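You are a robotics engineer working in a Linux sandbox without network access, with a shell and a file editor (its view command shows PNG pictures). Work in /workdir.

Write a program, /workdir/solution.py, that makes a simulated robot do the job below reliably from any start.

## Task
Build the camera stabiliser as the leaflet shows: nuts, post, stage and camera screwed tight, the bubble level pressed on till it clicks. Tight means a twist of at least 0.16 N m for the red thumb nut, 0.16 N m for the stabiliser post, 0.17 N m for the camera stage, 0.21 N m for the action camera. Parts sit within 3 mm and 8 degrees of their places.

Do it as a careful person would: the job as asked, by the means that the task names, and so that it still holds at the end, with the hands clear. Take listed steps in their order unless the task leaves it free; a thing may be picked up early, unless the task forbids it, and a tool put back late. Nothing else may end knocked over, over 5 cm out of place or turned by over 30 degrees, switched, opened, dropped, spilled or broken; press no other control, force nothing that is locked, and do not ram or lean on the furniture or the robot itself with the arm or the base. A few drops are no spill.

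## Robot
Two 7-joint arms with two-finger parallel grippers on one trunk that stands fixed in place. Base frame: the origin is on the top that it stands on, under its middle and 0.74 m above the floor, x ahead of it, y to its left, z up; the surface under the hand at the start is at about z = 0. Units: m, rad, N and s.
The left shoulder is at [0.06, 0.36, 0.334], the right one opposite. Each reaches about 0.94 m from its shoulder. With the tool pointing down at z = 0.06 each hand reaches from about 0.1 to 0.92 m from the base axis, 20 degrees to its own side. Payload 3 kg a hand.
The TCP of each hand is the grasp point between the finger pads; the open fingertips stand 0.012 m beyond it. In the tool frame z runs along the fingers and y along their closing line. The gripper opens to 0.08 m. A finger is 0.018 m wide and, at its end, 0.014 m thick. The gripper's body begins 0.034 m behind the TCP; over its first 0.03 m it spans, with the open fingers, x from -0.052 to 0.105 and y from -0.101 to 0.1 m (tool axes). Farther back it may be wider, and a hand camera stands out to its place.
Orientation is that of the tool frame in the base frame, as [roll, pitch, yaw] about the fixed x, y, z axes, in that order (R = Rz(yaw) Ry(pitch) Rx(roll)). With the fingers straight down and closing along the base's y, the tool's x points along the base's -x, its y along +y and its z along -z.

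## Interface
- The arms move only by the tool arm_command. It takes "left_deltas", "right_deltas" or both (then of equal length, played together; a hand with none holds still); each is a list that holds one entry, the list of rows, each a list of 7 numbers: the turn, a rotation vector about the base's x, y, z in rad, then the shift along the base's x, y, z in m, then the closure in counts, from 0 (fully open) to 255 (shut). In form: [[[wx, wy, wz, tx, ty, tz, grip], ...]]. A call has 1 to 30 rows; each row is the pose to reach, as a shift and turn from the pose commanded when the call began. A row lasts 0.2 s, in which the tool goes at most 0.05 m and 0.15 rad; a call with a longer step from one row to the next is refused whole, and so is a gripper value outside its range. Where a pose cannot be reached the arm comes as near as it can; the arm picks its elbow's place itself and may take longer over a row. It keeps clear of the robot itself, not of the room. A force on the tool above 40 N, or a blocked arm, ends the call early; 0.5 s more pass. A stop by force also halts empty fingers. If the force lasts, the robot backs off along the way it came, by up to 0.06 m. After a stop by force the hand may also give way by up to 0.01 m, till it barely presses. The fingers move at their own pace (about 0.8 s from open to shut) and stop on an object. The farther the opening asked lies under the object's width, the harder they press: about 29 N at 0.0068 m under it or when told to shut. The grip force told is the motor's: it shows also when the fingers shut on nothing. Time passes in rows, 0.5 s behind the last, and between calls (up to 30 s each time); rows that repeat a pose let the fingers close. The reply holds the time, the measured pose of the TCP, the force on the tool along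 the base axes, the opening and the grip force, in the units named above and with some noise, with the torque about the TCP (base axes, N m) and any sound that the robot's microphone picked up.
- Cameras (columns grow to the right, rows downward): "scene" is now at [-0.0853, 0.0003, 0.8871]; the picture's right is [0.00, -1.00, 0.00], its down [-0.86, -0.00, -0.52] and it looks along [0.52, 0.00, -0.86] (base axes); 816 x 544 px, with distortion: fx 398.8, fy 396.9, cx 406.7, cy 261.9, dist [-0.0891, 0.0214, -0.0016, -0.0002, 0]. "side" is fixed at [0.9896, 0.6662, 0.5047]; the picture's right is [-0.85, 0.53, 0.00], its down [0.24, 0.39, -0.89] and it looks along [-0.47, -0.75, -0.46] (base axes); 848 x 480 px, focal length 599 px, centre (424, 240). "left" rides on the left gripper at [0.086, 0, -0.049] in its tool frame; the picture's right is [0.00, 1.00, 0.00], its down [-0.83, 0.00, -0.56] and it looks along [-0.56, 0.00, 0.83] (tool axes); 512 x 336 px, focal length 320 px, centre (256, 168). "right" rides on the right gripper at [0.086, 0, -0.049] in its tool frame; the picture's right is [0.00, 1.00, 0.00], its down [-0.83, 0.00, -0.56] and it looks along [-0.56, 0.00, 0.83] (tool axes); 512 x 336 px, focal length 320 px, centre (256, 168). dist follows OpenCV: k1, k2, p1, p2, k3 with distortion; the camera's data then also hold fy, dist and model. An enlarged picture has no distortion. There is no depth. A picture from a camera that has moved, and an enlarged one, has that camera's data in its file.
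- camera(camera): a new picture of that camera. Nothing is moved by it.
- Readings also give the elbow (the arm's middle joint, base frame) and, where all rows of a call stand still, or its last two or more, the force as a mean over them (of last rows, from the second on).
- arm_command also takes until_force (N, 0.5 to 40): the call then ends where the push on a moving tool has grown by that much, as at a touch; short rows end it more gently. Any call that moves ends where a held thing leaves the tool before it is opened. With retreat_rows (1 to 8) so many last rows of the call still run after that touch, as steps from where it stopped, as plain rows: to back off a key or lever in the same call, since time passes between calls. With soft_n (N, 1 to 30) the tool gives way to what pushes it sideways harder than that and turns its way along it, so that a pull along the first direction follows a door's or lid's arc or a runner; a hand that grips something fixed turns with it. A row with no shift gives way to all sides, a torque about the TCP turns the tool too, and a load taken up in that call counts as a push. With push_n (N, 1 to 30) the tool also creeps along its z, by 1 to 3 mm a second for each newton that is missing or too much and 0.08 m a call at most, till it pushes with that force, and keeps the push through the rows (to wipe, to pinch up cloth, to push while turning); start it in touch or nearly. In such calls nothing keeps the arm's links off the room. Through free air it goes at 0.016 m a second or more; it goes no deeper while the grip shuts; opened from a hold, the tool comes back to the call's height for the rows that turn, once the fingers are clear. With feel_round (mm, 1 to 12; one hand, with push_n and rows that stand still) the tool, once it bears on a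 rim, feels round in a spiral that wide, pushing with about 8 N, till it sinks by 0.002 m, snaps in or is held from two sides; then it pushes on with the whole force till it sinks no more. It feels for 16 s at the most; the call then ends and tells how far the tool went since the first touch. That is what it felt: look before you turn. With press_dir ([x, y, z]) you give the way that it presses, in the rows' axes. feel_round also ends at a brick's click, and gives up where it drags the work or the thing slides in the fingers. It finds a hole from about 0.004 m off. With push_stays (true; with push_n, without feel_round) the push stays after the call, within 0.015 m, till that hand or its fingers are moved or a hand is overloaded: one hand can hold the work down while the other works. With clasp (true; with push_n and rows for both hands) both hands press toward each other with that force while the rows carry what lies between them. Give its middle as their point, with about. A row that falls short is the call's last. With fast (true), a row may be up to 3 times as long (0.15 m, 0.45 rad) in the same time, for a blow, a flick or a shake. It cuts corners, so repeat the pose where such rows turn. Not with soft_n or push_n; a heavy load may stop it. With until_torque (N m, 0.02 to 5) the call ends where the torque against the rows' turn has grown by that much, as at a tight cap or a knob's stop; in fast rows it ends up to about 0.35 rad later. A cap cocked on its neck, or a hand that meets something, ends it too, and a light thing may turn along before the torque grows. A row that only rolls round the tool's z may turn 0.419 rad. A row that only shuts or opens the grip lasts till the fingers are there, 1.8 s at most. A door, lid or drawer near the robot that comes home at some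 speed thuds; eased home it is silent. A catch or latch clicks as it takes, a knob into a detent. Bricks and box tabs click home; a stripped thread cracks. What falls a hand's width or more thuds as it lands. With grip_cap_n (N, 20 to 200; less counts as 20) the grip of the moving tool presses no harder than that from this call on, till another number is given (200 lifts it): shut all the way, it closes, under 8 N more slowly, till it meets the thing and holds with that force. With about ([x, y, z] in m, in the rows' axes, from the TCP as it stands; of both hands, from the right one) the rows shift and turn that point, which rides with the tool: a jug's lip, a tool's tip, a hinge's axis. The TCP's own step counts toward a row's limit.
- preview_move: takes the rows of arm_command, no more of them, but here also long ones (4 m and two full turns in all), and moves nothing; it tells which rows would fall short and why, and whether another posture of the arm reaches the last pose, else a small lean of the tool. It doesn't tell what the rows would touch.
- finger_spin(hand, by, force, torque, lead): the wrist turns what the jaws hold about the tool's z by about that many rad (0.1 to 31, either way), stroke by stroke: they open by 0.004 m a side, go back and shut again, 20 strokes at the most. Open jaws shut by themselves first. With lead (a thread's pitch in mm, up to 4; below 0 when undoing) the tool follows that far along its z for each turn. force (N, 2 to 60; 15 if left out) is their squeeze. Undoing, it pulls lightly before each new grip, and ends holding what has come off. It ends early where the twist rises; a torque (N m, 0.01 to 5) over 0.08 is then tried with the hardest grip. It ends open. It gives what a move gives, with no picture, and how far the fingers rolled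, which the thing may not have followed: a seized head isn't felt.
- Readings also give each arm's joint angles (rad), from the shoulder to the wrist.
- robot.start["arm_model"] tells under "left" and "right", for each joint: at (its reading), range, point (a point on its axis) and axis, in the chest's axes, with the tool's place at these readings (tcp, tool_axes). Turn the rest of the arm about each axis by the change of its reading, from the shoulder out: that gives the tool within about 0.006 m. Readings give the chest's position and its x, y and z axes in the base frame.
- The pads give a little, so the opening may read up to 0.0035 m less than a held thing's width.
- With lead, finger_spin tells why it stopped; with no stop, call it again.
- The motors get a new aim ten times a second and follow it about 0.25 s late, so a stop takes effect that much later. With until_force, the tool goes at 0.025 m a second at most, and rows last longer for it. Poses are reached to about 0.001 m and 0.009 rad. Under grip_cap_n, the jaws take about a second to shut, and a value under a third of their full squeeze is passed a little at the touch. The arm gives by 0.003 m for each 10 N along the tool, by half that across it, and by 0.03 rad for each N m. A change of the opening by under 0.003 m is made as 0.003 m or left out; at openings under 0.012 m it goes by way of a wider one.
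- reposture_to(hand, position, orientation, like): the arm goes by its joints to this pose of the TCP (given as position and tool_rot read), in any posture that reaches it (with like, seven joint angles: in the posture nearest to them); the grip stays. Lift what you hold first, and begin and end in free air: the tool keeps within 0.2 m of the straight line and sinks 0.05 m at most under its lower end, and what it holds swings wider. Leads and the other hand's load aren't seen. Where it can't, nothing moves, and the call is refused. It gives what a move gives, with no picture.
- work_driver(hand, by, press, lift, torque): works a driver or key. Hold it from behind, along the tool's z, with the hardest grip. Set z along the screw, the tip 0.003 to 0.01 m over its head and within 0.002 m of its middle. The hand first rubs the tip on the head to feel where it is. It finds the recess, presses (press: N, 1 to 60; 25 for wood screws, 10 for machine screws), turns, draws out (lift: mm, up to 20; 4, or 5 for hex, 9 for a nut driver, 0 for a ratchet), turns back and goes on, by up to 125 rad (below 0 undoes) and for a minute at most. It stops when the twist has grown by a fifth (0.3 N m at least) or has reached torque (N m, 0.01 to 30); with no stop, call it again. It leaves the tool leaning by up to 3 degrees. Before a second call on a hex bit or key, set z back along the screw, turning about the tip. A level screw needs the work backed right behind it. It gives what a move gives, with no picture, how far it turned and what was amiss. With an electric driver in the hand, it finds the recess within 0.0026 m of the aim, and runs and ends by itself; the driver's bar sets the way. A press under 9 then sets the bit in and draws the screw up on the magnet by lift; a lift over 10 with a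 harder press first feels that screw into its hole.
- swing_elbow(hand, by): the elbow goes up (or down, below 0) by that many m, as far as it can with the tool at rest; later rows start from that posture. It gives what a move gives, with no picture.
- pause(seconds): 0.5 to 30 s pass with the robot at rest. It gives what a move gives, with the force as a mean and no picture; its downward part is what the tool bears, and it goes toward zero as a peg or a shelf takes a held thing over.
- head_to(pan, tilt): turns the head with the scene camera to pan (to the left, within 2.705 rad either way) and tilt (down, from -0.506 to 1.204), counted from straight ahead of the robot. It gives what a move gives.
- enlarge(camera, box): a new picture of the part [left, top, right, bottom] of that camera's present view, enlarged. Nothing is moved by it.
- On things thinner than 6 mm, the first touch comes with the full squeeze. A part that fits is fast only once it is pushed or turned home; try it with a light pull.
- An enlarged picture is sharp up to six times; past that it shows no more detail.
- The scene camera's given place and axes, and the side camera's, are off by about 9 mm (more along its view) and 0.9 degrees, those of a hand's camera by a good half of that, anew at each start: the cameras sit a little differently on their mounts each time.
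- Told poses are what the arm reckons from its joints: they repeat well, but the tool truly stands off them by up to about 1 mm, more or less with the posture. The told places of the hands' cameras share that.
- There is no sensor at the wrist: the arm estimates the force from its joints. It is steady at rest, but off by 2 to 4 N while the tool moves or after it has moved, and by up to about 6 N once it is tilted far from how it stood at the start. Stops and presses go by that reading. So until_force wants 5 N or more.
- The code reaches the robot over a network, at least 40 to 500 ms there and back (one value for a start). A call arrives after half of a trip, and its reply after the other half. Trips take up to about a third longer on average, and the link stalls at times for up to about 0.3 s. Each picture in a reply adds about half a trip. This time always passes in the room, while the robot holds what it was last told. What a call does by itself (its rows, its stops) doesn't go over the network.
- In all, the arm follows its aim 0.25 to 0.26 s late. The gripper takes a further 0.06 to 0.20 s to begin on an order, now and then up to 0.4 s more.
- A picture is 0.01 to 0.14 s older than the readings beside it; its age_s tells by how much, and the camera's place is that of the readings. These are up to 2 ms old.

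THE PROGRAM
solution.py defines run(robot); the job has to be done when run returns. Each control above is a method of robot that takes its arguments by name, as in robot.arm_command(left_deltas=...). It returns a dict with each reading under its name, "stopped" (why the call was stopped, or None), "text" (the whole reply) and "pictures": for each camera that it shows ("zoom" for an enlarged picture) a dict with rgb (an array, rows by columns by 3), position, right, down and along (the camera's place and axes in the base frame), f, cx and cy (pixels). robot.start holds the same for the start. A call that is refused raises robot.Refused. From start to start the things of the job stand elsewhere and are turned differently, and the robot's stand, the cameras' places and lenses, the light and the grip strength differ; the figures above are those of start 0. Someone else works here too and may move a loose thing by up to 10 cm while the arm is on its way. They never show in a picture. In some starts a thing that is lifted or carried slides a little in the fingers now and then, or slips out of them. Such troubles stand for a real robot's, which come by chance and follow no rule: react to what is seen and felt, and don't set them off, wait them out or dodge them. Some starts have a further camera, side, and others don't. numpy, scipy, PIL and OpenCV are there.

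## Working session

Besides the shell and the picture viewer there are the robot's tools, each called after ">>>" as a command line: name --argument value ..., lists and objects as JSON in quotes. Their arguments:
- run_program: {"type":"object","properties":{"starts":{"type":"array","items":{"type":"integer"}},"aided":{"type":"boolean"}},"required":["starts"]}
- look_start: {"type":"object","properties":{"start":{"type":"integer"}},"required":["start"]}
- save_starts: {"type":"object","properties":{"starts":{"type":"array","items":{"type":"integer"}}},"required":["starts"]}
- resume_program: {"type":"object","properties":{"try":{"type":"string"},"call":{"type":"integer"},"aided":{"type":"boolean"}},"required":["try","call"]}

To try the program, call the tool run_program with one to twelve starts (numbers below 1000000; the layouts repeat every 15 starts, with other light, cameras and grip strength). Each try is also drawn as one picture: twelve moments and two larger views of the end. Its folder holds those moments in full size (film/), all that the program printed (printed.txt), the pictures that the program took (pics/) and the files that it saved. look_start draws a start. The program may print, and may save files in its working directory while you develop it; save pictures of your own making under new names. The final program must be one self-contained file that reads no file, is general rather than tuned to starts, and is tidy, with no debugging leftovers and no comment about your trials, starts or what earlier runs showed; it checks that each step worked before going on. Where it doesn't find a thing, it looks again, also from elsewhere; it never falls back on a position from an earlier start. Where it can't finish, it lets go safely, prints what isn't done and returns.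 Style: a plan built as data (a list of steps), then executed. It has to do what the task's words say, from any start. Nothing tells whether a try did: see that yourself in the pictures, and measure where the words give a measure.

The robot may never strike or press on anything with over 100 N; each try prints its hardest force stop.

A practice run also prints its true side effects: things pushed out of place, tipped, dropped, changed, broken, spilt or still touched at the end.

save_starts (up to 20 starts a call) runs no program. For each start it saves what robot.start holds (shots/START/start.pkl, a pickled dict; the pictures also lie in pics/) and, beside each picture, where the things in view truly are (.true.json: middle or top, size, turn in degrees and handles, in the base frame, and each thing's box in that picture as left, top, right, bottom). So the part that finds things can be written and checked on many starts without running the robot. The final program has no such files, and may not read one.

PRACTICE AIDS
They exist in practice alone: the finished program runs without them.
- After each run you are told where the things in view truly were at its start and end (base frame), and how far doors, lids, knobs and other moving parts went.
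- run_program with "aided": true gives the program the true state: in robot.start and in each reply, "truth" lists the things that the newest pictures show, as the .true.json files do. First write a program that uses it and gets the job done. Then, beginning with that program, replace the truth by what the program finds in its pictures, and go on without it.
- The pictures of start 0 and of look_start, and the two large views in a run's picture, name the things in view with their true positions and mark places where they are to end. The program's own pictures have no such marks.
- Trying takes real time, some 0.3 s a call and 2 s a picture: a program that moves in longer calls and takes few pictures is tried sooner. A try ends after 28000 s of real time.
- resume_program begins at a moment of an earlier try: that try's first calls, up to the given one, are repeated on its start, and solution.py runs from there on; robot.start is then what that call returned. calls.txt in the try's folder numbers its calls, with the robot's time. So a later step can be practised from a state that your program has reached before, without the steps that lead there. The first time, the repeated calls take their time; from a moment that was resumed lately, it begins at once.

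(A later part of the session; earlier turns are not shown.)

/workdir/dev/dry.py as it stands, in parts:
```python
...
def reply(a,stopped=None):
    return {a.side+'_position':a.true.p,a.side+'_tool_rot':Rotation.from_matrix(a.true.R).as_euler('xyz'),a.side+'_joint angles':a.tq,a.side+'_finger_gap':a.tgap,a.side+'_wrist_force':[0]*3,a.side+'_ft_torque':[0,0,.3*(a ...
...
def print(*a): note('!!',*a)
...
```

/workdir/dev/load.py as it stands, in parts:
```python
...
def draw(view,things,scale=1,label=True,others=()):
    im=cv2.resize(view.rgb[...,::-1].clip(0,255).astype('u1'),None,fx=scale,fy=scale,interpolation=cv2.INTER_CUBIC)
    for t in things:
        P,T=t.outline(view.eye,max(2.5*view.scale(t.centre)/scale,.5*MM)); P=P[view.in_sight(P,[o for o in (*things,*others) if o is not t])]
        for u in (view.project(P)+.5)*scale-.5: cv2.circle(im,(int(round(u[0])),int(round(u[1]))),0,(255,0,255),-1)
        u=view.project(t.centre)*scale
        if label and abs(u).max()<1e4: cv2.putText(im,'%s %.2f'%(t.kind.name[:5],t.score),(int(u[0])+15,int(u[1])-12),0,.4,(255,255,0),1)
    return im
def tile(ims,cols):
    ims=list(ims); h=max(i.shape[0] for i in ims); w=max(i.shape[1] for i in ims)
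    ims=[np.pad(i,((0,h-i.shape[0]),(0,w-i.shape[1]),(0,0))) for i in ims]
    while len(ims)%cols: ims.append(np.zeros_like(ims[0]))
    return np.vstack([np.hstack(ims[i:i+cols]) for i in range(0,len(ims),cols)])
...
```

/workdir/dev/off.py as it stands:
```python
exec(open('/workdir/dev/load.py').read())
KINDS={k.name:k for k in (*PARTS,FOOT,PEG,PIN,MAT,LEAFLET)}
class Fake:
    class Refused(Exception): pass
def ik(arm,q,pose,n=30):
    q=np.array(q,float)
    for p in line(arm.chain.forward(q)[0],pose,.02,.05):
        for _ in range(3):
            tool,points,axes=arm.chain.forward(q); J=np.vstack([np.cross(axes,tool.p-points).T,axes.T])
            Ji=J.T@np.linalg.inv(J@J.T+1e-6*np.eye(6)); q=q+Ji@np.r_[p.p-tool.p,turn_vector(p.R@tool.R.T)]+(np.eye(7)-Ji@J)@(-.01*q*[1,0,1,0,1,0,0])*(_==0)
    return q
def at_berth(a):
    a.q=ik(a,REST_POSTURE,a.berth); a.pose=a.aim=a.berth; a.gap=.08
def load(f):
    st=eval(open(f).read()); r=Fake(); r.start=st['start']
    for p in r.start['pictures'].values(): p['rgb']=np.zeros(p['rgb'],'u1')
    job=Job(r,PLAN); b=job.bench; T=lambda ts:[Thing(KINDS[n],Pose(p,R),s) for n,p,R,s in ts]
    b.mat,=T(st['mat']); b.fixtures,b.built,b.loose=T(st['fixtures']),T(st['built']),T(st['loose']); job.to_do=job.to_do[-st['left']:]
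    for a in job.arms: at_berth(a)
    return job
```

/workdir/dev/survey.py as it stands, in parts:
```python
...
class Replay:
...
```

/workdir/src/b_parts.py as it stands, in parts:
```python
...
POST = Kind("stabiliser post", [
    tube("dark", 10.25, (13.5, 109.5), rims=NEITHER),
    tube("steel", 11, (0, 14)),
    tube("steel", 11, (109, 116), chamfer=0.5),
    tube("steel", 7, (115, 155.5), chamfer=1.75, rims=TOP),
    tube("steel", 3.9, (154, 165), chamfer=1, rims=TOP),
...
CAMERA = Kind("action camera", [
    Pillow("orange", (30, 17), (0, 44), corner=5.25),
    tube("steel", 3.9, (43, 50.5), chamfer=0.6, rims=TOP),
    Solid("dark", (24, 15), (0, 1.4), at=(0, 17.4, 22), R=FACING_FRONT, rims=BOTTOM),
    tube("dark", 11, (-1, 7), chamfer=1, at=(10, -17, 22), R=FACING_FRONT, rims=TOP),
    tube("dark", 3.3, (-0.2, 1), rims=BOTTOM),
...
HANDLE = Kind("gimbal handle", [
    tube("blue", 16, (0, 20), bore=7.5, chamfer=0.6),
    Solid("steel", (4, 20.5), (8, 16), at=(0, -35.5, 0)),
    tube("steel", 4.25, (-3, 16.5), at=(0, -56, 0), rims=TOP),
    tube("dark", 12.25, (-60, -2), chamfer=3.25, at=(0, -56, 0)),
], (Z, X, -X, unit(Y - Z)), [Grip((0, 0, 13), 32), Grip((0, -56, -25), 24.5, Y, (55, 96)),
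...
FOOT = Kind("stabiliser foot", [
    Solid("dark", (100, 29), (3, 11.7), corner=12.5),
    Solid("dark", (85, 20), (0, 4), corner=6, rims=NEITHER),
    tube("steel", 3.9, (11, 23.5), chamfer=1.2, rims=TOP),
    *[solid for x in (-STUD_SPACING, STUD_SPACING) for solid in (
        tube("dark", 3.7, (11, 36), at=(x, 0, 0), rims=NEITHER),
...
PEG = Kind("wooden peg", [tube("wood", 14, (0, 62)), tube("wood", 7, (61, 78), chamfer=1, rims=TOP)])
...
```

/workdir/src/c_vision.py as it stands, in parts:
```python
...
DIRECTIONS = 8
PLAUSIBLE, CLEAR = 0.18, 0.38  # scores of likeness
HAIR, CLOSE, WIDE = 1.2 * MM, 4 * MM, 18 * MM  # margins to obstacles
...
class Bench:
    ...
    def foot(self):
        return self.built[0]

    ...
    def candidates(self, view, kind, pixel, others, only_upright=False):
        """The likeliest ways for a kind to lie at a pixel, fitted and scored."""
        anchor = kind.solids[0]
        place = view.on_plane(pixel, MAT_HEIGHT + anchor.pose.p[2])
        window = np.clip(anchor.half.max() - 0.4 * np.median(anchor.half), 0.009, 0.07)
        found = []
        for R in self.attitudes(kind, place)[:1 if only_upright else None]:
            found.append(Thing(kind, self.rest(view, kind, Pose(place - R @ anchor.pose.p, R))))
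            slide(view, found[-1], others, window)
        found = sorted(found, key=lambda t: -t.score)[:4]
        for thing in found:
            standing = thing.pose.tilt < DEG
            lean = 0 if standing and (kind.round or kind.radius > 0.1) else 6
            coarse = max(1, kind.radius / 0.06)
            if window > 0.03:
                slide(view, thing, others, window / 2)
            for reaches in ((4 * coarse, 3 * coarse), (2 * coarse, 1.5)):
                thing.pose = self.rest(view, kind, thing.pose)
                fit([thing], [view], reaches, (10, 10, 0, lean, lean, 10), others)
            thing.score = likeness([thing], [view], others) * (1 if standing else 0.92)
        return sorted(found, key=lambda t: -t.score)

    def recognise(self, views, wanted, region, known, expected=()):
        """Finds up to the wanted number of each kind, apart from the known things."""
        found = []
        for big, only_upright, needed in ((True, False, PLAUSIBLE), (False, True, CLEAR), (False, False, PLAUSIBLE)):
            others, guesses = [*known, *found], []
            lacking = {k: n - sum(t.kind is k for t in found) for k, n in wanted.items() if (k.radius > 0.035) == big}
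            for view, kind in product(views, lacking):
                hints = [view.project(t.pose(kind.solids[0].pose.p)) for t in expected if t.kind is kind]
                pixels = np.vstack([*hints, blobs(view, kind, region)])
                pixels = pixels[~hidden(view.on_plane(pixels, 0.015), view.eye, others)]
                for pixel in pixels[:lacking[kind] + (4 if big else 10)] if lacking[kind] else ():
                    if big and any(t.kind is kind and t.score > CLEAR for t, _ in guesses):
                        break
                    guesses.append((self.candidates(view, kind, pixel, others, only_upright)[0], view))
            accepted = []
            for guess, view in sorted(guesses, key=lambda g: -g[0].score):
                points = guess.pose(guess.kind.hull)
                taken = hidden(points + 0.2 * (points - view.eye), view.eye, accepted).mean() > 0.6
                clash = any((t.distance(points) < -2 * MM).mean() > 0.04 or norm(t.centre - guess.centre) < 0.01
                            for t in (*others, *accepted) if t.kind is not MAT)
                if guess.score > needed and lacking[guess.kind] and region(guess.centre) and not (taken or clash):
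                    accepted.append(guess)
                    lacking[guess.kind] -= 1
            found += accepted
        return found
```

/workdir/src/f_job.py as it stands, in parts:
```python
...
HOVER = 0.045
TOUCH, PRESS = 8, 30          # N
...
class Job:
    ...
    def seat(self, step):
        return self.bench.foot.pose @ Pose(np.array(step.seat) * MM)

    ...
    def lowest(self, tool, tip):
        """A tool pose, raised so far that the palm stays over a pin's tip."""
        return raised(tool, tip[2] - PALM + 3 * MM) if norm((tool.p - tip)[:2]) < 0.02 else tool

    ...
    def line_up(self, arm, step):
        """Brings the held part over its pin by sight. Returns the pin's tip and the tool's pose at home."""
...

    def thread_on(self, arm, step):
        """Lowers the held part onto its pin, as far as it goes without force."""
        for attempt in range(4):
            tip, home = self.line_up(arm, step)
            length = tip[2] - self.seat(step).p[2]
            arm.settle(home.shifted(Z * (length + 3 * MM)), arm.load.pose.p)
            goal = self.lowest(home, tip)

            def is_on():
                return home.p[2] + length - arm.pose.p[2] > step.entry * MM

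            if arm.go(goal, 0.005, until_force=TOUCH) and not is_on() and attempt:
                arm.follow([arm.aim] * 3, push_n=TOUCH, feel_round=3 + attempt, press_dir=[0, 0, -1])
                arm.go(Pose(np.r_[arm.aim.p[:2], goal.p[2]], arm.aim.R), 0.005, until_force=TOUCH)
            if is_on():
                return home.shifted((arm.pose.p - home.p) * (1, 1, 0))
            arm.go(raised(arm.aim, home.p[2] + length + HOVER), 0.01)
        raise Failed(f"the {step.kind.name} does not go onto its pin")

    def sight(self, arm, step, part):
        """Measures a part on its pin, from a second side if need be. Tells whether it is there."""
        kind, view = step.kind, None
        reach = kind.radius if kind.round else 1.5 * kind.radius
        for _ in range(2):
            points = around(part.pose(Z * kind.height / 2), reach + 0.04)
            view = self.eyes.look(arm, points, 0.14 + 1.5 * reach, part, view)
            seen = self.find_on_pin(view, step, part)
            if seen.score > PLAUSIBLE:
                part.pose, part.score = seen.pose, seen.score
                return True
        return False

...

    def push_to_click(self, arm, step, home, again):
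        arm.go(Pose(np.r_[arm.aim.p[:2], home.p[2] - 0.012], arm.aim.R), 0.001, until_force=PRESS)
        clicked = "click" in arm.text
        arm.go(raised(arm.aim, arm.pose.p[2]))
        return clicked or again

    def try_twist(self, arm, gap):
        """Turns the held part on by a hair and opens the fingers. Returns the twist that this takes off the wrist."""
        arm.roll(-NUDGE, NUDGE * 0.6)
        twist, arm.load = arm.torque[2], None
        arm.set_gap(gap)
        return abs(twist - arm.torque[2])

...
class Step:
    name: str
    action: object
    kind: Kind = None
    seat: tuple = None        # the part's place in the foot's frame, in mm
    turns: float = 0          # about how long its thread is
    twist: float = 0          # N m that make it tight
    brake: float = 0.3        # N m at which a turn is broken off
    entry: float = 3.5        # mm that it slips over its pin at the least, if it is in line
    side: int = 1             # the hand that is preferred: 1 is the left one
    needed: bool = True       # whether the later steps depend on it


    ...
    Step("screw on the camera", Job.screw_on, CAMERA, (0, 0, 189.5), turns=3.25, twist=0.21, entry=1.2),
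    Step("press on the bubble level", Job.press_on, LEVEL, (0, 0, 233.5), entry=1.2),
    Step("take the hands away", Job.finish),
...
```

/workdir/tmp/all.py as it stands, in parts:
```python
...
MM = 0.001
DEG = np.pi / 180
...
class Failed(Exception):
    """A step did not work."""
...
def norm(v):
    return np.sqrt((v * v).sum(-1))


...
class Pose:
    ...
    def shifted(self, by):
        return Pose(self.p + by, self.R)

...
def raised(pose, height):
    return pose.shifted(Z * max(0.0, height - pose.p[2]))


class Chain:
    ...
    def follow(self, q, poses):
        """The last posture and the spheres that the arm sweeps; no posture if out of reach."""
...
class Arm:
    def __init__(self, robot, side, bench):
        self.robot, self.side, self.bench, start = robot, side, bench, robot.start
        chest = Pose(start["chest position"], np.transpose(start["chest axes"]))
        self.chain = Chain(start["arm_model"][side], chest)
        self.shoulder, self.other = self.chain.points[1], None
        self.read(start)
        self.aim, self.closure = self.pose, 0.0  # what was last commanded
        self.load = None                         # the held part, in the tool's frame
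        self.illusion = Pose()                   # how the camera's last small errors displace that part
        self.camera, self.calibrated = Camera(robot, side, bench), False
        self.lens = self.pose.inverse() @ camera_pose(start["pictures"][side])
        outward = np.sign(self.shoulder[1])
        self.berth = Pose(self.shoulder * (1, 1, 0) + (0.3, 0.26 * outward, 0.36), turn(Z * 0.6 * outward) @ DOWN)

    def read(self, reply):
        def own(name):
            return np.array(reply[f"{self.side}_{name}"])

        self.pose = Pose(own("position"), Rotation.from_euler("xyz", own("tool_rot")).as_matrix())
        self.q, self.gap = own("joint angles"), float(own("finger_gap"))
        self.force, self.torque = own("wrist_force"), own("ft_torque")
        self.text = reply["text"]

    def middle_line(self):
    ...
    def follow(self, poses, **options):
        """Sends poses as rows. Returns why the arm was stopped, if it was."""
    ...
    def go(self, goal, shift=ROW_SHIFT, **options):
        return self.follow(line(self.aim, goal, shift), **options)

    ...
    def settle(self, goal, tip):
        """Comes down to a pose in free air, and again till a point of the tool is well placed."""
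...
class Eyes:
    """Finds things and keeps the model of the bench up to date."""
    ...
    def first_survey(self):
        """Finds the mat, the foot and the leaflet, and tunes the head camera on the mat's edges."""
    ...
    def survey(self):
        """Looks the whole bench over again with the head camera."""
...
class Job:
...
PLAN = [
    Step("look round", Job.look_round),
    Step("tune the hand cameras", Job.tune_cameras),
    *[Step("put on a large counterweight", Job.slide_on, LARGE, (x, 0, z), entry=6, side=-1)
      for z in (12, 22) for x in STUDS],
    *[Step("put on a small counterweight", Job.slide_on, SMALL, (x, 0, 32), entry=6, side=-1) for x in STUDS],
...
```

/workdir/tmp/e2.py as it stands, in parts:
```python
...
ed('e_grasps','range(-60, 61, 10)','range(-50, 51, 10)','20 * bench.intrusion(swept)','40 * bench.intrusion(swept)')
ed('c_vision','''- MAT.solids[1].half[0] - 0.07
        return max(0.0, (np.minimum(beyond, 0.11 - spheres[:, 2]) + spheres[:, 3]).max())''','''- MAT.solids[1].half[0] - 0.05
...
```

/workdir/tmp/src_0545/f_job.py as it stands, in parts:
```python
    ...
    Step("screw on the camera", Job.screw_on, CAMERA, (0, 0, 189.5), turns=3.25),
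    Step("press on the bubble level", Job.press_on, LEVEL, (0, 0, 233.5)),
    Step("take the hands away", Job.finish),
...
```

View /workdir/tmp/m.png

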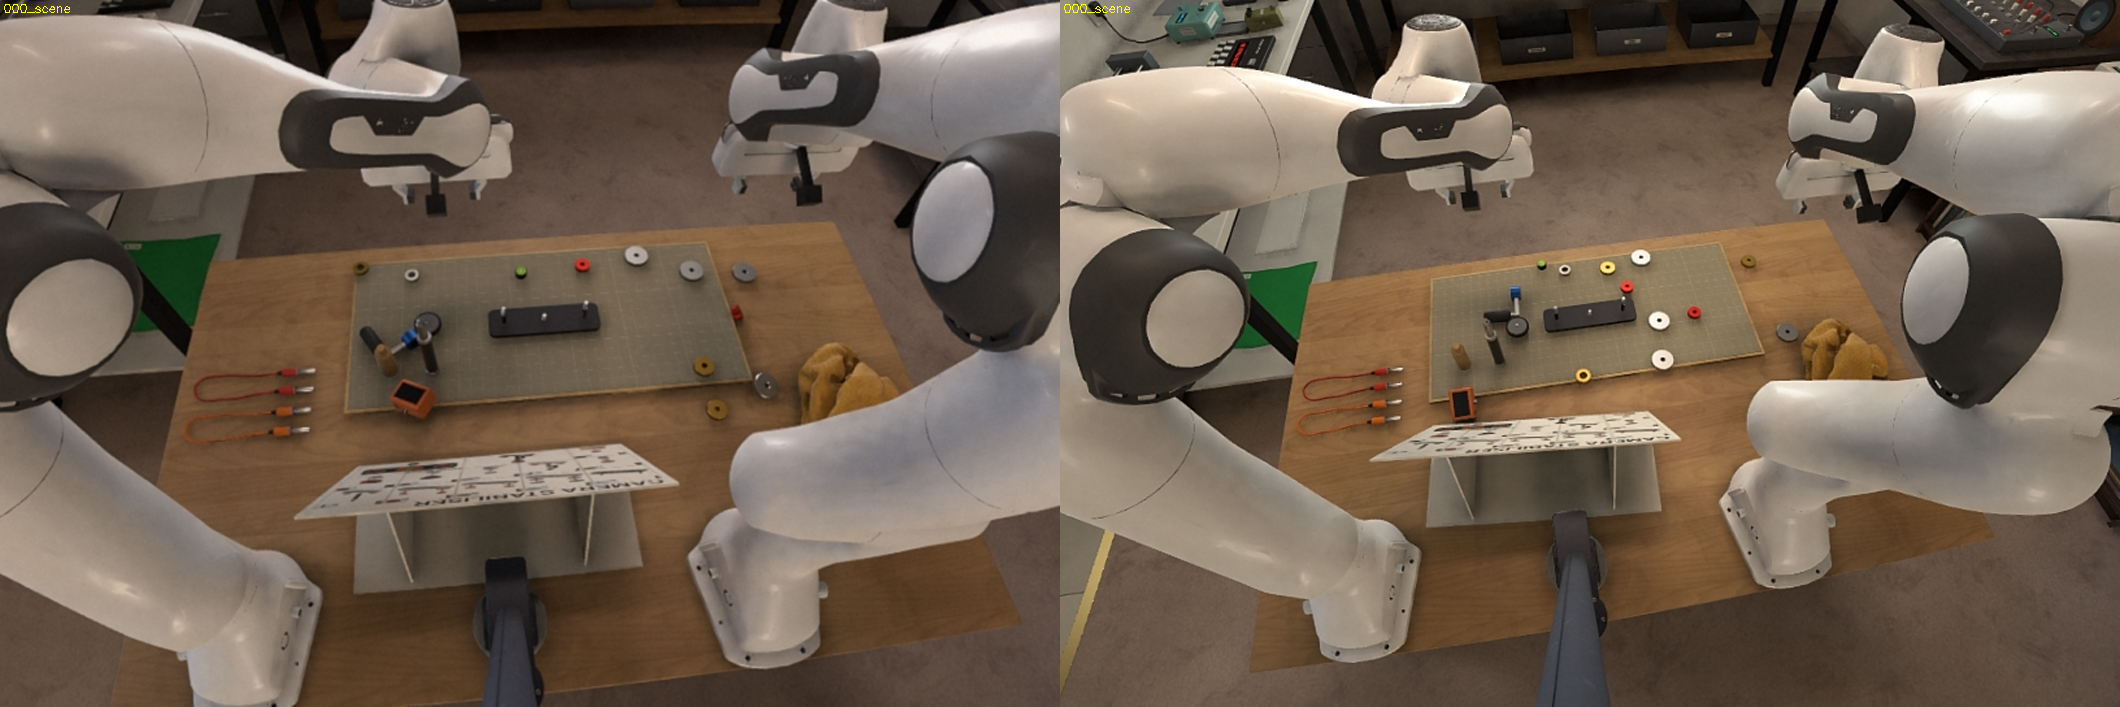

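```bash
cd /workdir && cat dev/survey.py; (timeout 560 python dev/survey.py runs/020_start15 runs/020_start16 runs/020_start17 runs/020_start18 runs/020_start19 2>&1 | cut -c1-400 > tmp/s1.txt & timeout 560 python dev/survey.py runs/020_start20 runs/020_start21 runs/020_start22 runs/020_start23 runs/020_start25 2>&1 | cut -c1-400 > tmp/s2.txt; wait); cat tmp/s1.txt tmp/s2.txt
```

```text
exec(open('/workdir/dev/load.py').read())
class Replay:
    class Refused(Exception): pass
    def __init__(s,run):
        s.P=pics(run); s.start=pickle.load(open('/workdir/shots/0/start.pkl','rb'))
        k=max(i for i,d in enumerate(s.P[:8]) if 'scene' in d['file']); s.P=s.P[k:]
    def pic(s): d=s.P.pop(0); return {**d,'rgb':cv2.imread(d['file'])[...,::-1]}
    def head_to(s,**k): pass
    def camera(s,camera): return {'pictures':{camera:s.pic()}}
    def enlarge(s,**k): return {'pictures':{'zoom':s.pic()}}
Arm.park=lambda s:None
for run in sys.argv[1:]:
    lay=int(run.split('start')[-1])%15
    T={(t['name'],tuple(t['centre'])):t for f in glob.glob('/workdir/shots/%d/pics/*.true.json'%lay) for t in json.load(open(f))['things']}.values()
    J=Job(Replay(run),PLAN); t0=time.time(); J.eyes.first_survey(); bad=[]; sc=[]
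    for t in J.bench.loose:
        e=min([norm(t.centre-u['centre']) for u in T if u['name']==t.kind.name]+[9]); sc.append(t.score)
        if e>.012: bad.append('%s@%d,%d s%.2f e%d'%(t.kind.name,*t.centre[:2]*1000,t.score,e*1000))
    print(run,'n',len(J.bench.loose),'min %.2f'%min(sc),'lack',[k.name for k in J.eyes.lacking()],bad,'%.0fs'%(time.time()-t0),flush=True)
runs/020_start15 n 15 min 0.46 lack [] [] 20s
runs/020_start16 n 15 min 0.30 lack [] ['large counterweight@448,215 s0.30 e542'] 18s
runs/020_start17 n 15 min 0.36 lack [] [] 20s
runs/020_start18 n 15 min 0.35 lack [] ['action camera@521,254 s0.51 e13', 'stabiliser post@423,208 s0.45 e16', 'bearing ring@652,170 s0.85 e15', 'red thumb nut@649,-122 s0.78 e16', 'red thumb nut@364,-314 s0.73 e14', 'camera stage@400,118 s0.68 e12', 'small counterweight@540,-383 s0.65 e15', 'small counterweight@372,-119 s0.60 e13', 'top collar@444,319 s0.59 e12', 'bubble level@582,29 s0.59 e14',
runs/020_start19 n 15 min 0.41 lack [] ['action camera@543,170 s0.55 e14', 'stabiliser post@420,208 s0.55 e13', 'gimbal handle@317,250 s0.55 e13', 'bearing ring@388,334 s0.78 e14', 'small counterweight@479,-306 s0.66 e12', 'camera stage@419,106 s0.65 e13', 'red thumb nut@649,-353 s0.64 e13', 'bubble level@648,23 s0.54 e15', 'large counterweight@474,-222 s0.53 e12', 'large counterweight@656,-176 s0
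runs/020_start20 n 15 min 0.45 lack [] ['bearing ring@549,315 s0.84 e15', 'red thumb nut@582,-287 s0.76 e19', 'red thumb nut@535,-358 s0.70 e19', 'camera stage@471,212 s0.60 e13', 'small counterweight@402,-157 s0.59 e14', 'small counterweight@429,-95 s0.58 e14', 'top collar@585,46 s0.57 e16', 'large counterweight@586,-122 s0.53 e18', 'large counterweight@638,-211 s0.53 e19', 'large counterweight@3
runs/020_start21 n 15 min 0.43 lack [] ['gimbal handle@561,84 s0.48 e12'] 14s
runs/020_start22 n 15 min 0.41 lack [] ['action camera@578,297 s0.65 e23', 'stabiliser post@427,312 s0.51 e21', 'gimbal handle@306,299 s0.44 e19', 'bearing ring@638,205 s0.85 e22', 'red thumb nut@438,-28 s0.78 e19', 'small counterweight@630,89 s0.68 e21', 'top collar@679,412 s0.62 e25', 'bubble level@658,460 s0.62 e25', 'camera stage@478,390 s0.60 e23', 'large counterweight@437,-167 s0.52 e18', 'l
runs/020_start23 n 14 min 0.41 lack ['stabiliser post'] ['top collar@674,148 s0.59 e12'] 16s
runs/020_start25 n 15 min 0.44 lack [] ['gimbal handle@512,173 s0.44 e55'] 16s
```

```bash
cd /workdir && grep -h "wooden peg" runs/020_*/log.txt | awk '$1<20' | cut -c1-120; cat > tmp/t7.py <<'E'
src=open('/workdir/dev/survey.py').read().split('for run in sys.argv')[0]; exec(src)
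ims=[]
for run in sys.argv[1:]:
    J=Job(Replay(run),PLAN); V=[]
    _h=Eyes.halves
    J.eyes.halves=lambda: V.extend(_h(J.eyes)) or V[-2:]
    _c=J.bench.candidates
    def cand(view,kind,pixel,others,ou=False):
        r=_c(view,kind,pixel,others,ou)
        if kind in(PEG,POST): print('  ',kind.name,V.index(view),pixel.round(),[((t.centre*1000).round(),round(t.pose.tilt/DEG),round(float(t.score),2)) for t in r[:2]])
        return r
    J.bench.candidates=cand
    print(run); J.eyes.first_survey(); ims.append(draw(V[1],J.bench.things,1))
cv2.imwrite('tmp/m.png',tile(ims,2))
E
python tmp/t7.py runs/020_start21 runs/020_start23 runs/020_start16 runs/020_start25
```

```text
    9    8.1   wooden peg [418.5 277.   12. ] yaw -0.4 tilt 0.0 s0.33
    9    7.2   wooden peg [416.7 176.2  12. ] yaw -0.6 tilt 0.0 s0.57
    9    8.0   wooden peg [422.1 277.4  12. ] yaw -0.8 tilt 0.0 s0.52
    9    8.1   wooden peg [428.5 282.5  12. ] yaw -3.0 tilt 0.0 s0.62
    9    8.1   wooden peg [429.9 284.   12. ] yaw -0.9 tilt 0.0 s0.46
    9    8.0   wooden peg [422.6 285.9  12. ] yaw -1.8 tilt 0.0 s0.52
    9    8.6   wooden peg [341.8 -37.9   6.1] yaw -0.5 tilt 26.0 s0.40
    9    8.7   wooden peg [437.6 387.4  12. ] yaw -2.6 tilt 0.0 s0.58
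    9    8.8   wooden peg [428.  179.4  12. ] yaw 0.2 tilt 0.0 s0.56
    9    8.9   wooden peg [422.5 276.8  12. ] yaw 0.0 tilt 0.0 s0.52
runs/020_start21
   wooden peg 0 [672. 429.] [(array([ 307., -508.,   39.]), 0, 0.22)]
   wooden peg 0 [51. 89.] [(array([645.,  12.,  49.]), 47, 0.13), (array([691.,  16.,  48.]), 49, 0.12)]
   wooden peg 0 [303. 386.] [(array([ 324., -177.,   41.]), 27, 0.32), (array([ 333., -201.,   42.]), 37, 0.26)]
   wooden peg 0 [115. 391.] [(array([325., -38.,  41.]), 26, 0.4), (array([333., -65.,  44.]), 50, 0.2)]
   stabiliser post 0 [  9. 260.] [(array([508.,  58.,  73.]), 51, 0.27), (array([457.,  44.,  84.]), 38, 0.25)]
   stabiliser post 0 [681. 431.] [(array([ 250., -458.,   79.]), 26, 0.14), (array([ 268., -543.,   11.]), 92, 0.14)]
   stabiliser post 0 [ 74. 110.] [(array([650., -25.,  23.]), 92, 0.12), (array([578.,  44.,  23.]), 92, 0.05)]
   stabiliser post 0 [331. 389.] [(array([ 323., -203.,   86.]), 26, 0.18), (array([ 317., -207.,   83.]), 16, 0.13)]
   stabiliser post 0 [661. 357.] [(array([ 303., -525.,   14.]), 88, 0.11), (array([ 304., -525.,   16.]), 85, 0.1)]
   stabiliser post 1 [469. 261.] [(array([499.,  58.,  72.]), 52, 0.28), (array([454.,  46.,  84.]), 38, 0.26)]
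   stabiliser post 1 [405. 272.] [(array([421.,  99.,  95.]), 0, 0.49), (array([454.,  46.,  84.]), 38, 0.24)]
runs/020_start23
   wooden peg 0 [366. 389.] [(array([ 321., -246.,   41.]), 26, 0.3), (array([ 317., -255.,   39.]), 0, 0.17)]
   wooden peg 0 [441. 387.] [(array([ 321., -338.,   41.]), 25, 0.24), (array([ 312., -329.,   39.]), 0, 0.19)]
   wooden peg 0 [649. 441.] [(array([ 296., -489.,   39.]), 0, 0.2)]
   wooden peg 0 [ 1. 92.] [(array([634.,  55.,  51.]), 0, 0.13), (array([646.,  66.,  49.]), 47, 0.11)]
   wooden peg 0 [ 19. 387.] [(array([330.,  47.,  39.]), 0, 0.2), (array([339.,  41.,  50.]), 36, 0.17)]
   stabiliser post 0 [29. 91.] [(array([658.,  42.,  25.]), 89, 0.08), (array([582.,  38.,  95.]), 15, 0.07)]
   stabiliser post 0 [ 34. 174.] [(array([577.,  49.,  25.]), 95, 0.1), (array([497.,   6.,  24.]), 89, 0.09)]
   stabiliser post 0 [ 51. 326.] [(array([318.,  32.,  30.]), 83, 0.1), (array([327.,  39.,  23.]), 90, 0.09)]
   stabiliser post 0 [ 30. 347.] [(array([357.,  10.,  90.]), 26, 0.14), (array([338.,  61.,  22.]), 93, 0.13)]
   stabiliser post 0 [ 61. 380.] [(array([266.,  16.,  79.]), 26, 0.18), (array([327.,  39.,  23.]), 90, 0.1)]
   wooden peg 1 [334. 283.] [(array([428., 179.,  51.]), 0, 0.56)]
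   stabiliser post 1 [494.  89.] [(array([633.,  73.,  24.]), 86, 0.12), (array([661.,  56.,  23.]), 91, 0.1)]
   stabiliser post 1 [413. 190.] [(array([531.,  90.,  30.]), 84, 0.14), (array([576.,  90.,  23.]), 90, 0.14)]
   stabiliser post 1 [498. 174.] [(array([546.,  15.,  23.]), 91, 0.15), (array([521.,   4.,  26.]), 87, 0.11)]
   stabiliser post 1 [460. 156.] [(array([580.,  58.,  27.]), 87, 0.11), (array([584., 102.,  23.]), 91, 0.11)]
   stabiliser post 1 [514. 330.] [(array([449.,  59.,  24.]), 92, 0.11), (array([321.,  29.,  26.]), 87, 0.09)]
runs/020_start16
   wooden peg 0 [668. 433.] [(array([ 297., -486.,   39.]), 0, 0.19)]
   wooden peg 0 [563. 382.] [(array([ 316., -402.,   41.]), 26, 0.27), (array([ 317., -405.,   40.]), 34, 0.25)]
   wooden peg 0 [551. 270.] [(array([ 472., -483.,   36.]), 50, 0.15), (array([ 470., -476.,   39.]), 36, 0.14)]
   wooden peg 0 [314.  91.] [(array([ 636., -253.,   49.]), 48, 0.15), (array([ 637., -253.,   48.]), 48, 0.14)]
   wooden peg 0 [777. 461.] [(array([ 277., -574.,   39.]), 0, 0.16)]
   stabiliser post 0 [671. 427.] [(array([ 239., -457.,   79.]), 26, 0.12), (array([ 226., -540.,   63.]), 47, 0.1)]
   stabiliser post 0 [548. 256.] [(array([ 388., -456.,   20.]), 89, 0.1), (array([ 538., -415.,   23.]), 90, 0.09)]
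   stabiliser post 0 [133. 148.] [(array([576., -68.,  27.]), 96, 0.13), (array([577., -59.,  25.]), 94, 0.12)]
   stabiliser post 0 [756. 388.] [(array([ 282., -567.,   12.]), 90, 0.09), (array([ 274., -576.,   13.]), 89, 0.09)]
   stabiliser post 0 [567. 381.] [(array([ 339., -377.,   19.]), 91, 0.13), (array([ 306., -388.,   83.]), 27, 0.13)]
   wooden peg 1 [330. 283.] [(array([417., 176.,  51.]), 0, 0.57)]
   stabiliser post 1 [333. 315.] [(array([457., 150.,  23.]), 91, 0.16), (array([466., 211.,  23.]), 90, 0.13)]
   stabiliser post 1 [297. 236.] [(array([475., 157.,  26.]), 87, 0.14), (array([466., 156.,  25.]), 95, 0.13)]
   stabiliser post 1 [304. 254.] [(array([452., 155.,  24.]), 92, 0.14), (array([475., 157.,  26.]), 87, 0.14)]
   stabiliser post 1 [417. 321.] [(array([408., 101.,  95.]), 0, 0.47), (array([472., 116.,  24.]), 93, 0.23)]
runs/020_start25
   wooden peg 0 [378. 388.] [(array([ 316., -160.,   41.]), 26, 0.28), (array([ 331., -149.,   49.]), 34, 0.22)]
   wooden peg 0 [795. 459.] [(array([ 279., -530.,   39.]), 0, 0.07)]
   wooden peg 0 [541. 198.] [(array([ 545., -363.,   51.]), 0, 0.11), (array([ 545., -370.,   48.]), 13, 0.11)]
   wooden peg 0 [563. 269.] [(array([ 421., -362.,   51.]), 0, 0.18), (array([ 417., -356.,   51.]), 17, 0.12)]
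   wooden peg 0 [663. 461.] [(array([ 258., -384.,   39.]), 0, 0.26)]
   stabiliser post 0 [ 25. 200.] [(array([537., 160.,  23.]), 91, 0.11), (array([535., 210.,  27.]), 87, 0.08)]
   stabiliser post 0 [ 68. 352.] [(array([354.,  97.,  91.]), 27, 0.23), (array([364.,  99.,  85.]), 36, 0.21)]
   stabiliser post 0 [667. 441.] [(array([ 232., -439.,   80.]), 25, 0.11), (array([ 232., -451.,   73.]), 37, 0.11)]
   stabiliser post 0 [120. 125.] [(array([566.,  47.,  24.]), 89, 0.12), (array([603.,  51.,  25.]), 88, 0.1)]
   stabiliser post 0 [749. 403.] [(array([ 289., -486.,   12.]), 94, 0.11), (array([ 287., -510.,   11.]), 91, 0.09)]
   wooden peg 1 [325. 286.] [(array([423., 277.,  51.]), 0, 0.52)]
   stabiliser post 1 [488. 200.] [(array([518., 126.,  23.]), 88, 0.15), (array([528., 126.,  33.]), 80, 0.13)]
   stabiliser post 1 [438. 166.] [(array([551., 210.,  23.]), 91, 0.11), (array([567., 190.,  26.]), 88, 0.11)]
   stabiliser post 1 [411. 308.] [(array([413., 203.,  95.]), 0, 0.51), (array([437., 212.,  24.]), 88, 0.2)]
```

View /workdir/tmp/m.png

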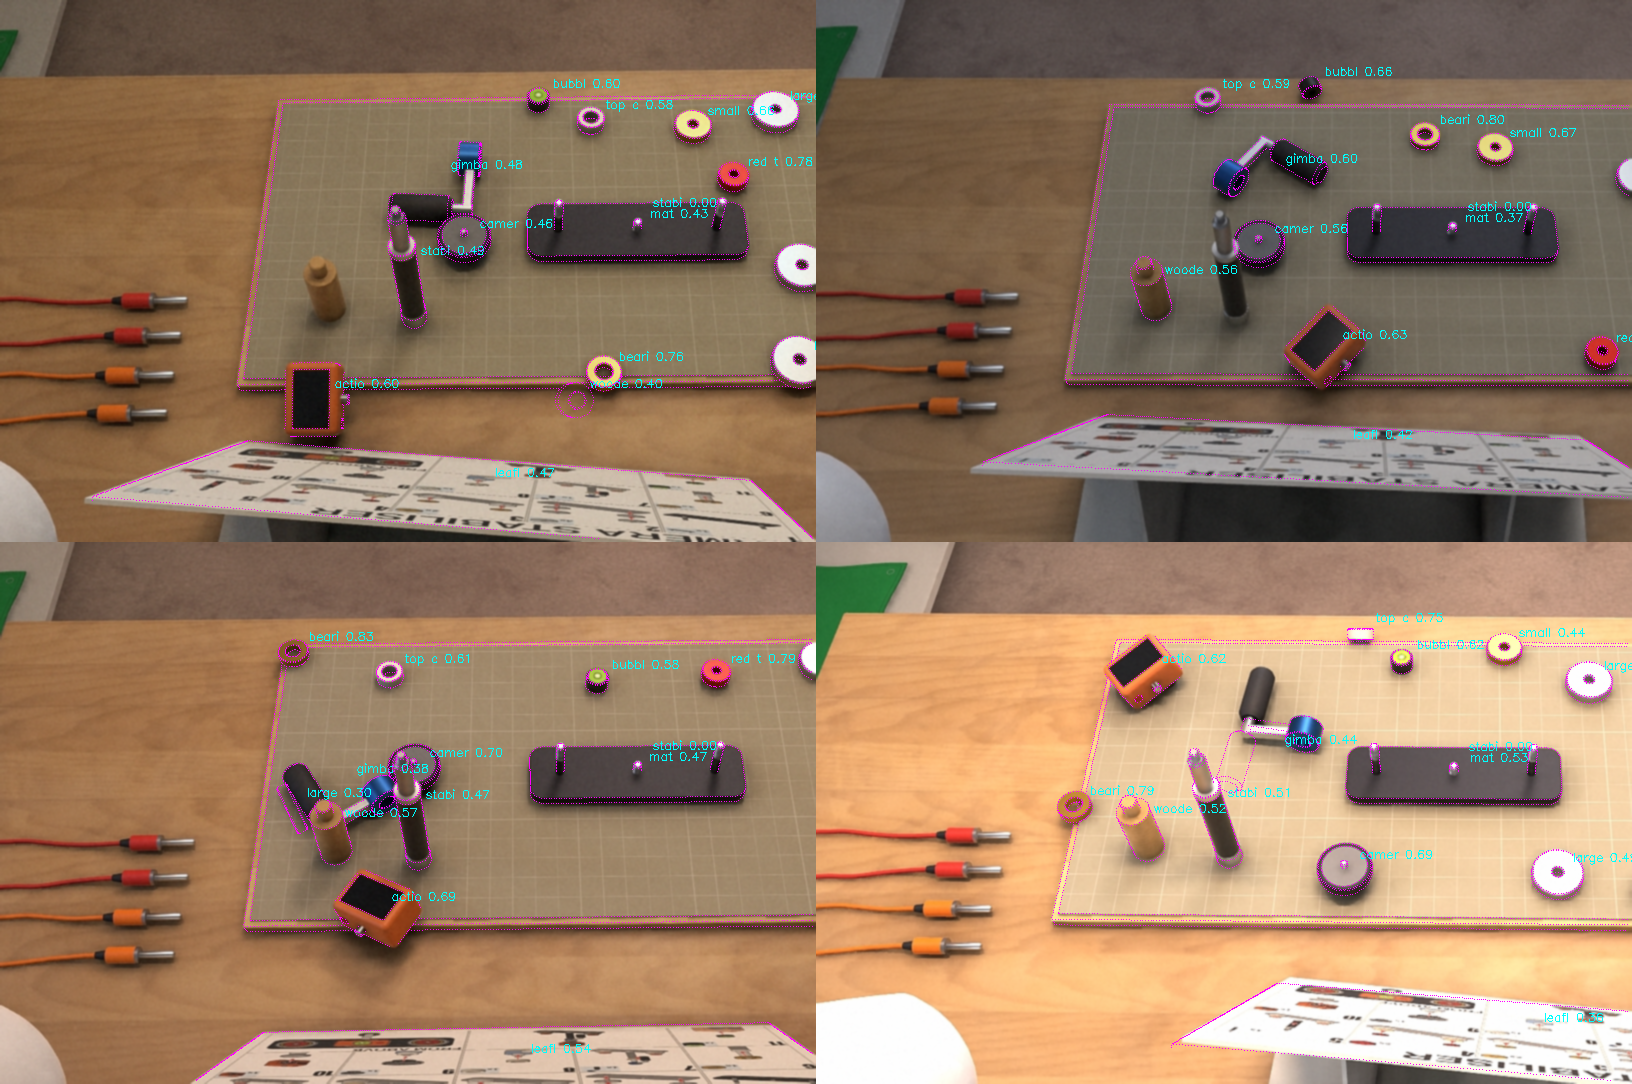

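```bash
cd /workdir && python - <<'E'
import sys
sys.path.insert(0,'/workdir/dev'); from ed import ed
ed('c_vision','''        for big, only_upright, needed in ((True, False, PLAUSIBLE), (False, True, CLEAR), (False, False, PLAUSIBLE)):
            others, guesses = [*known, *found], []
            lacking = {k: n - sum(t.kind is k for t in found) for k, n in wanted.items() if (k.radius > 0.035) == big}
''','''        for big, (only_upright, needed) in product((True, False), ((True, CLEAR), (False, PLAUSIBLE))):
            others, guesses = [*known, *found], []
            lacking = {k: n - sum(t.kind is k for t in found) for k, n in wanted.items()
                       if (k.radius > 0.035) == big and (k.round or not only_upright)}
''','''                for pixel in pixels[:lacking[kind] + (4 if big else 10)] if lacking[kind] else ():
                    if big and any(t.kind is kind and t.score > CLEAR for t, _ in guesses):
''','''                for pixel in pixels[:lacking[kind] + (16 if only_upright else 5 if big else 10)] if lacking[kind] else ():
                    if big and any(t.kind is kind and t.score > SURE for t, _ in guesses):
''','PLAUSIBLE, CLEAR = 0.18, 0.38','PLAUSIBLE, CLEAR, SURE = 0.18, 0.38, 0.48',
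'found = sorted(found, key=lambda t: -t.score)[:4]','found = sorted(found, key=lambda t: -t.score)[:8 if kind in (HANDLE, CAMERA) else 4]')
s=open('dev/survey.py').read()
s=s.replace("    for t in J.bench.loose:\n","    off=J.bench.foot.centre-[u['centre'] for u in T if u['name']==FOOT.name][0]\n    for t in J.bench.loose:\n").replace("norm(t.centre-u['centre'])","norm(t.centre-off-u['centre'])").replace("bad,'%.0fs'","bad,'peg',[((t.pose.p-J.bench.foot.pose.p)*1000).round() for t in J.bench.fixtures[1:]],{t.kind.name[:4]:round(float(t.score),2) for t in J.bench.things if t.kind.radius>.035},'%.0fs'")
open('dev/survey.py','w').write(s)
E
(timeout 560 python dev/survey.py runs/020_start15 runs/020_start16 runs/020_start17 runs/020_start18 runs/020_start19 runs/013_start24 runs/013_start26 2>&1 | cut -c1-400 > tmp/s1.txt & timeout 560 python dev/survey.py runs/020_start20 runs/020_start21 runs/020_start22 runs/020_start23 runs/020_start25 runs/018_start28 2>&1 | cut -c1-400 > tmp/s2.txt; wait); cat tmp/s1.txt tmp/s2.txt
```

```text
runs/020_start15 n 15 min 0.46 lack [] [] peg [array([-76., 275.,  -0.])] {'mat': 0.54, 'leaf': 0.62, 'wood': 0.33, 'stab': 0.5, 'gimb': 0.6, 'acti': 0.6} 22s
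runs/020_start16 n 15 min 0.30 lack [] ['large counterweight@448,215 s0.30 e541'] peg [array([-79., 275.,  -0.])] {'mat': 0.47, 'leaf': 0.54, 'wood': 0.57, 'stab': 0.47, 'acti': 0.69, 'gimb': 0.66} 18s
runs/020_start17 n 15 min 0.36 lack [] [] peg [array([-76., 276.,  -0.])] {'mat': 0.51, 'leaf': 0.65, 'wood': 0.52, 'stab': 0.52, 'acti': 0.62, 'gimb': 0.43} 17s
runs/020_start18 n 15 min 0.35 lack [] [] peg [array([-79., 275.,  -0.])] {'mat': 0.61, 'leaf': 0.46, 'wood': 0.62, 'stab': 0.49, 'acti': 0.63, 'gimb': 0.35} 12s
runs/020_start19 n 15 min 0.41 lack [] [] peg [array([-76., 276.,  -0.])] {'mat': 0.55, 'leaf': 0.59, 'wood': 0.46, 'stab': 0.55, 'acti': 0.56, 'gimb': 0.55} 18s
runs/013_start24 n 15 min 0.37 lack [] [] peg [array([-76., 276.,  -0.])] {'mat': 0.28, 'leaf': 0.65, 'wood': 0.57, 'stab': 0.45, 'acti': 0.58, 'gimb': 0.37} 17s
runs/013_start26 n 15 min 0.50 lack [] [] peg [array([-78., 275.,  -0.])] {'mat': 0.59, 'leaf': 0.52, 'wood': 0.5, 'stab': 0.54, 'acti': 0.63, 'gimb': 0.58} 14s
runs/020_start20 n 15 min 0.45 lack [] [] peg [array([-82., 274.,  -0.])] {'mat': 0.45, 'leaf': 0.43, 'wood': 0.52, 'stab': 0.45, 'acti': 0.6, 'gimb': 0.51} 20s
Traceback (most recent call last):
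  File "/workdir/dev/survey.py", line 16, in <module>
    off=J.bench.foot.centre-[u['centre'] for u in T if u['name']==FOOT.name][0]
                            ~~~~~~~~~~~~~~~~~~~~~~~~~~~~~~~~~~~~~~~~~~~~~~~~^^^
IndexError: list index out of range
```

```bash
cd /workdir && sed -i "s/\[u\['centre'\] for u in T if u\['name'\]==FOOT.name\]\[0\]/([u['centre'] for u in T if u['name']==FOOT.name]+[J.bench.foot.centre])[0]/" dev/survey.py; (timeout 560 python dev/survey.py runs/020_start21 runs/020_start22 runs/018_start28 2>&1 | cut -c1-400 > tmp/s1.txt & timeout 560 python dev/survey.py  runs/020_start23 runs/020_start25 runs/008_start12 2>&1 | cut -c1-400 > tmp/s2.txt; wait); cat tmp/s1.txt tmp/s2.txt
```

```text
runs/020_start21 n 15 min 0.43 lack [] ['gimbal handle@561,84 s0.50 e12'] peg [array([-76., 276.,  -0.])] {'mat': 0.43, 'leaf': 0.47, 'wood': 0.6, 'stab': 0.49, 'acti': 0.6, 'gimb': 0.5} 14s
runs/020_start22 n 15 min 0.41 lack [] ['stabiliser post@427,312 s0.51 e21', 'action camera@578,297 s0.65 e23', 'gimbal handle@306,299 s0.44 e19', 'bearing ring@638,205 s0.85 e22', 'red thumb nut@438,-28 s0.78 e19', 'small counterweight@630,89 s0.68 e21', 'top collar@679,412 s0.62 e25', 'bubble level@658,460 s0.62 e25', 'camera stage@478,390 s0.60 e23', 'large counterweight@437,-167 s0.52 e18', 'l
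runs/018_start28 n 15 min 0.38 lack [] ['stabiliser post@400,113 s0.58 e16', 'action camera@530,167 s0.65 e17', 'gimbal handle@341,227 s0.38 e16', 'bearing ring@656,-216 s0.82 e15', 'red thumb nut@467,-214 s0.78 e14', 'red thumb nut@380,-465 s0.70 e13', 'small counterweight@641,-495 s0.69 e14', 'camera stage@348,26 s0.67 e15', 'small counterweight@415,-138 s0.63 e15', 'large counterweight@467,-378
runs/020_start23 n 15 min 0.41 lack [] [] peg [array([-76., 276.,  -0.])] {'mat': 0.37, 'leaf': 0.42, 'wood': 0.56, 'stab': 0.44, 'acti': 0.63, 'gimb': 0.6} 16s
runs/020_start25 n 15 min 0.44 lack [] ['gimbal handle@512,173 s0.44 e58'] peg [array([-75., 276.,  -0.])] {'mat': 0.53, 'leaf': 0.36, 'wood': 0.52, 'stab': 0.51, 'acti': 0.62, 'gimb': 0.44} 18s
runs/008_start12 n 12 min 0.21 lack ['gimbal handle', 'red thumb nut'] ['action camera@609,148 s0.35 e25', 'stabiliser post@706,172 s0.21 e290', 'bearing ring@667,17 s0.61 e27', 'bubble level@591,41 s0.53 e26', 'large counterweight@639,-148 s0.41 e36', 'top collar@423,51 s0.39 e25', 'camera stage@723,128 s0.36 e362', 'small counterweight@651,-277 s0.25 e288', 'large counterweight@380,254 s0.25 e43
```

```bash
cd /workdir && (timeout 570 python dev/dry.py runs/020_start18/state02.txt runs/020_start23/state02.txt runs/020_start25/state02.txt 2>&1 | cut -c1-700 > tmp/d1.txt & timeout 570 python dev/dry.py runs/020_start21/state02.txt runs/020_start22/state02.txt 2>&1 | cut -c1-700 > tmp/d2.txt; wait); cat tmp/d1.txt tmp/d2.txt
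```

```text
020_start18 -> 546,-245/t0 LIMIT [-0.1  0.7  0.8  1.9 -0.7  0.8 -3.7] [0.57 0.02 0.09] -> 577,307/t0 r:hand@282,242/t80 lean14 m4 -> 533,-202/t90 r:hand@533,-202/t90 lean30 m18 [handle yaw 0 tool [ 0.   0.9 -0.5]] -> 591,188/t0 l:came@510,245/t90 lean51 m18 -> 579,200/t0 LIMIT [-0.3  0.5  0.6  2.2 -0.5  0.6 -3.7] [0.58 0.2  0.1 ] | left 0 elbow 0.47 0.49 cpu 68
020_start23 -> 550,-275/t0 -> 550,-275/t0 !! screw on the post: found no way to take the stabiliser post !! screw on the post: no stabiliser post is to be seen !! screw on the post: no stabiliser post is to be seen !! screw on the post: no stabiliser post is to be seen !! screw on the post: no stabiliser post is to be seen !! screw on the post: no stabiliser post is to be seen !! screw on the post: no stabiliser post is to be seen !! screw on the post: no stabiliser post is to be seen | left 9 elbow 0.39 0.49 cpu 23
020_start25 l:hand@510,173/t90 lean30 m18 [handle yaw 15 tool [ 0.2 -0.8 -0.5]] l:hand@521,4/t0 lean0 m10 -> 548,203/t0 l:came@604,305/t91 lean24 m18 -> 596,289/t0 | left 0 elbow 0.49 0.43 cpu 29
/workdir/tmp/all.py:1001: UserWarning: Gimbal lock detected. Setting third angle to zero since it is not possible to uniquely determine all angles.
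  reply = self.robot.arm_command(**{f"{self.side}_deltas": [rows]}, **options)
020_start21 -> 529,196/t0 l:hand@549,87/t90 lean20 m18 -> 562,163/t90 l:hand@562,163/t90 lean0 m18 [handle yaw -165 tool [ 0.3 -1.  -0. ]] l:hand@470,-109/t0 lean0 m10 l:came@321,175/t89 lean1 m18 -> 504,131/t90 l:came@504,131/t90 lean33 m18 -> 504,131/t0 | left 0 elbow 0.54 0.45 cpu 35
020_start22 LIMIT [ 0.6 -0.3 -0.3  3.  -0.2  0.4 -3.7] [ 0.36 -0.23  0.14] -> 491,-107/t0 r:nut@460,-264/t89 lean40 m18 -> 529,-190/t0 r:hand@288,285/t89 lean10 m18 -> 487,-102/t90 l:hand@487,-102/t90 lean0 m10 [handle yaw -165 tool [ 0.3 -1.   0. ]] l:hand@469,91/t0 lean0 m10 -> 385,-60/t0 l:came@559,284/t90 lean51 m18 -> 580,299/t0 | left 0 elbow 0.42 0.49 cpu 34
```

```bash
cd /workdir && python - <<'E'
import sys
sys.path.insert(0,'/workdir/dev'); from ed import ed
s=open('src/f_job.py').read()
a=s.index('    def thread_on(self'); b=s.index('    def sight(self')
s=s[:a]+'''    def press(self, arm):
        """Pushes down firmly and eases off again."""
        arm.go(arm.aim.shifted(-Z * 0.018), 0.001, until_force=PRESS)
        arm.go(raised(arm.aim, arm.pose.p[2]))

    def thread_on(self, arm, step):
        """Lowers the held part onto its pin, as far as it goes without turning."""
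        for attempt in range(4):
            tip, home = self.line_up(arm, step)
            length = tip[2] - self.seat(step).p[2]
            arm.settle(home.shifted(Z * (length + 3 * MM)), arm.load.pose.p)
            arm.clicked = False

            def slips_on(place):
                arm.go(Pose(np.r_[place.p[:2], self.lowest(home, tip).p[2]], place.R), 0.005, until_force=TOUCH)
                if step.action is Job.press_on:
                    self.press(arm)
                return home.p[2] + length - arm.pose.p[2] > step.entry * MM

            is_on = slips_on(home)
            if attempt and not is_on:
                arm.follow([arm.aim] * 3, push_n=TOUCH, feel_round=3 + attempt, press_dir=[0, 0, -1])
                is_on = slips_on(arm.aim)
            if is_on:
                return home.shifted((arm.pose.p - home.p) * (1, 1, 0))
            arm.go(raised(arm.aim, home.p[2] + length + HOVER), 0.01)
        raise Failed(f"the {step.kind.name} does not go onto its pin")

'''+s[b:]
a=s.index('    def push_to_click(self'); b=s.index('    def try_twist(self')
s=s[:a]+'''    def push_to_click(self, arm, step, home, again):
        if again or not arm.clicked:
            self.press(arm)
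        return arm.clicked or again

'''+s[b:]
open('src/f_job.py','w').write(s)
ed('f_job','(0, 0, 233.5), entry=1.2)','(0, 0, 233.5))')
ed('d_arm','''        self.text = reply["text"]
''','''        self.clicked |= "click" in reply["text"]
''','''        self.shoulder, self.other = self.chain.points[1], None
''','''        self.shoulder, self.other, self.clicked = self.chain.points[1], None, False
''')
# the harness wraps the actions, so compare by kind
ed('f_job','if step.action is Job.press_on:','if step.push_fit:',
'''    needed: bool = True ''','''    push_fit: bool = False
    needed: bool = True ''','(0, 0, 233.5))','(0, 0, 233.5), push_fit=True)')
open('dev/x_top.py','w').write('''
PLAN[:]=[s for i,s in enumerate(PLAN) if i in (0,1,2,3,11,16,17,18,19)]
''')
E
grep -n "\.text" src/*.py; python dev/dry.py runs/020_start17/state02.txt 2>&1 | cut -c1-600; python dev/build.py wall=3600 calls=620 extra=dev/x_top.py; (for i in 1 2 3; do sleep 240; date; ps aux --sort=-%cpu | head -5 | cut -c1-200; done > tmp/ps.txt 2>&1 &)
```

```text
020_start17 l:hand@291,260/t87 lean20 m18 [handle yaw -165 tool [ 0.2 -0.9 -0.4]] l:hand@469,-4/t0 lean0 m10 -> 561,308/t0 l:came@559,175/t90 lean50 m18 -> 595,290/t0 -> 563,307/t0 | left 0 elbow 0.52 0.43 cpu 37
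2112 lines
```

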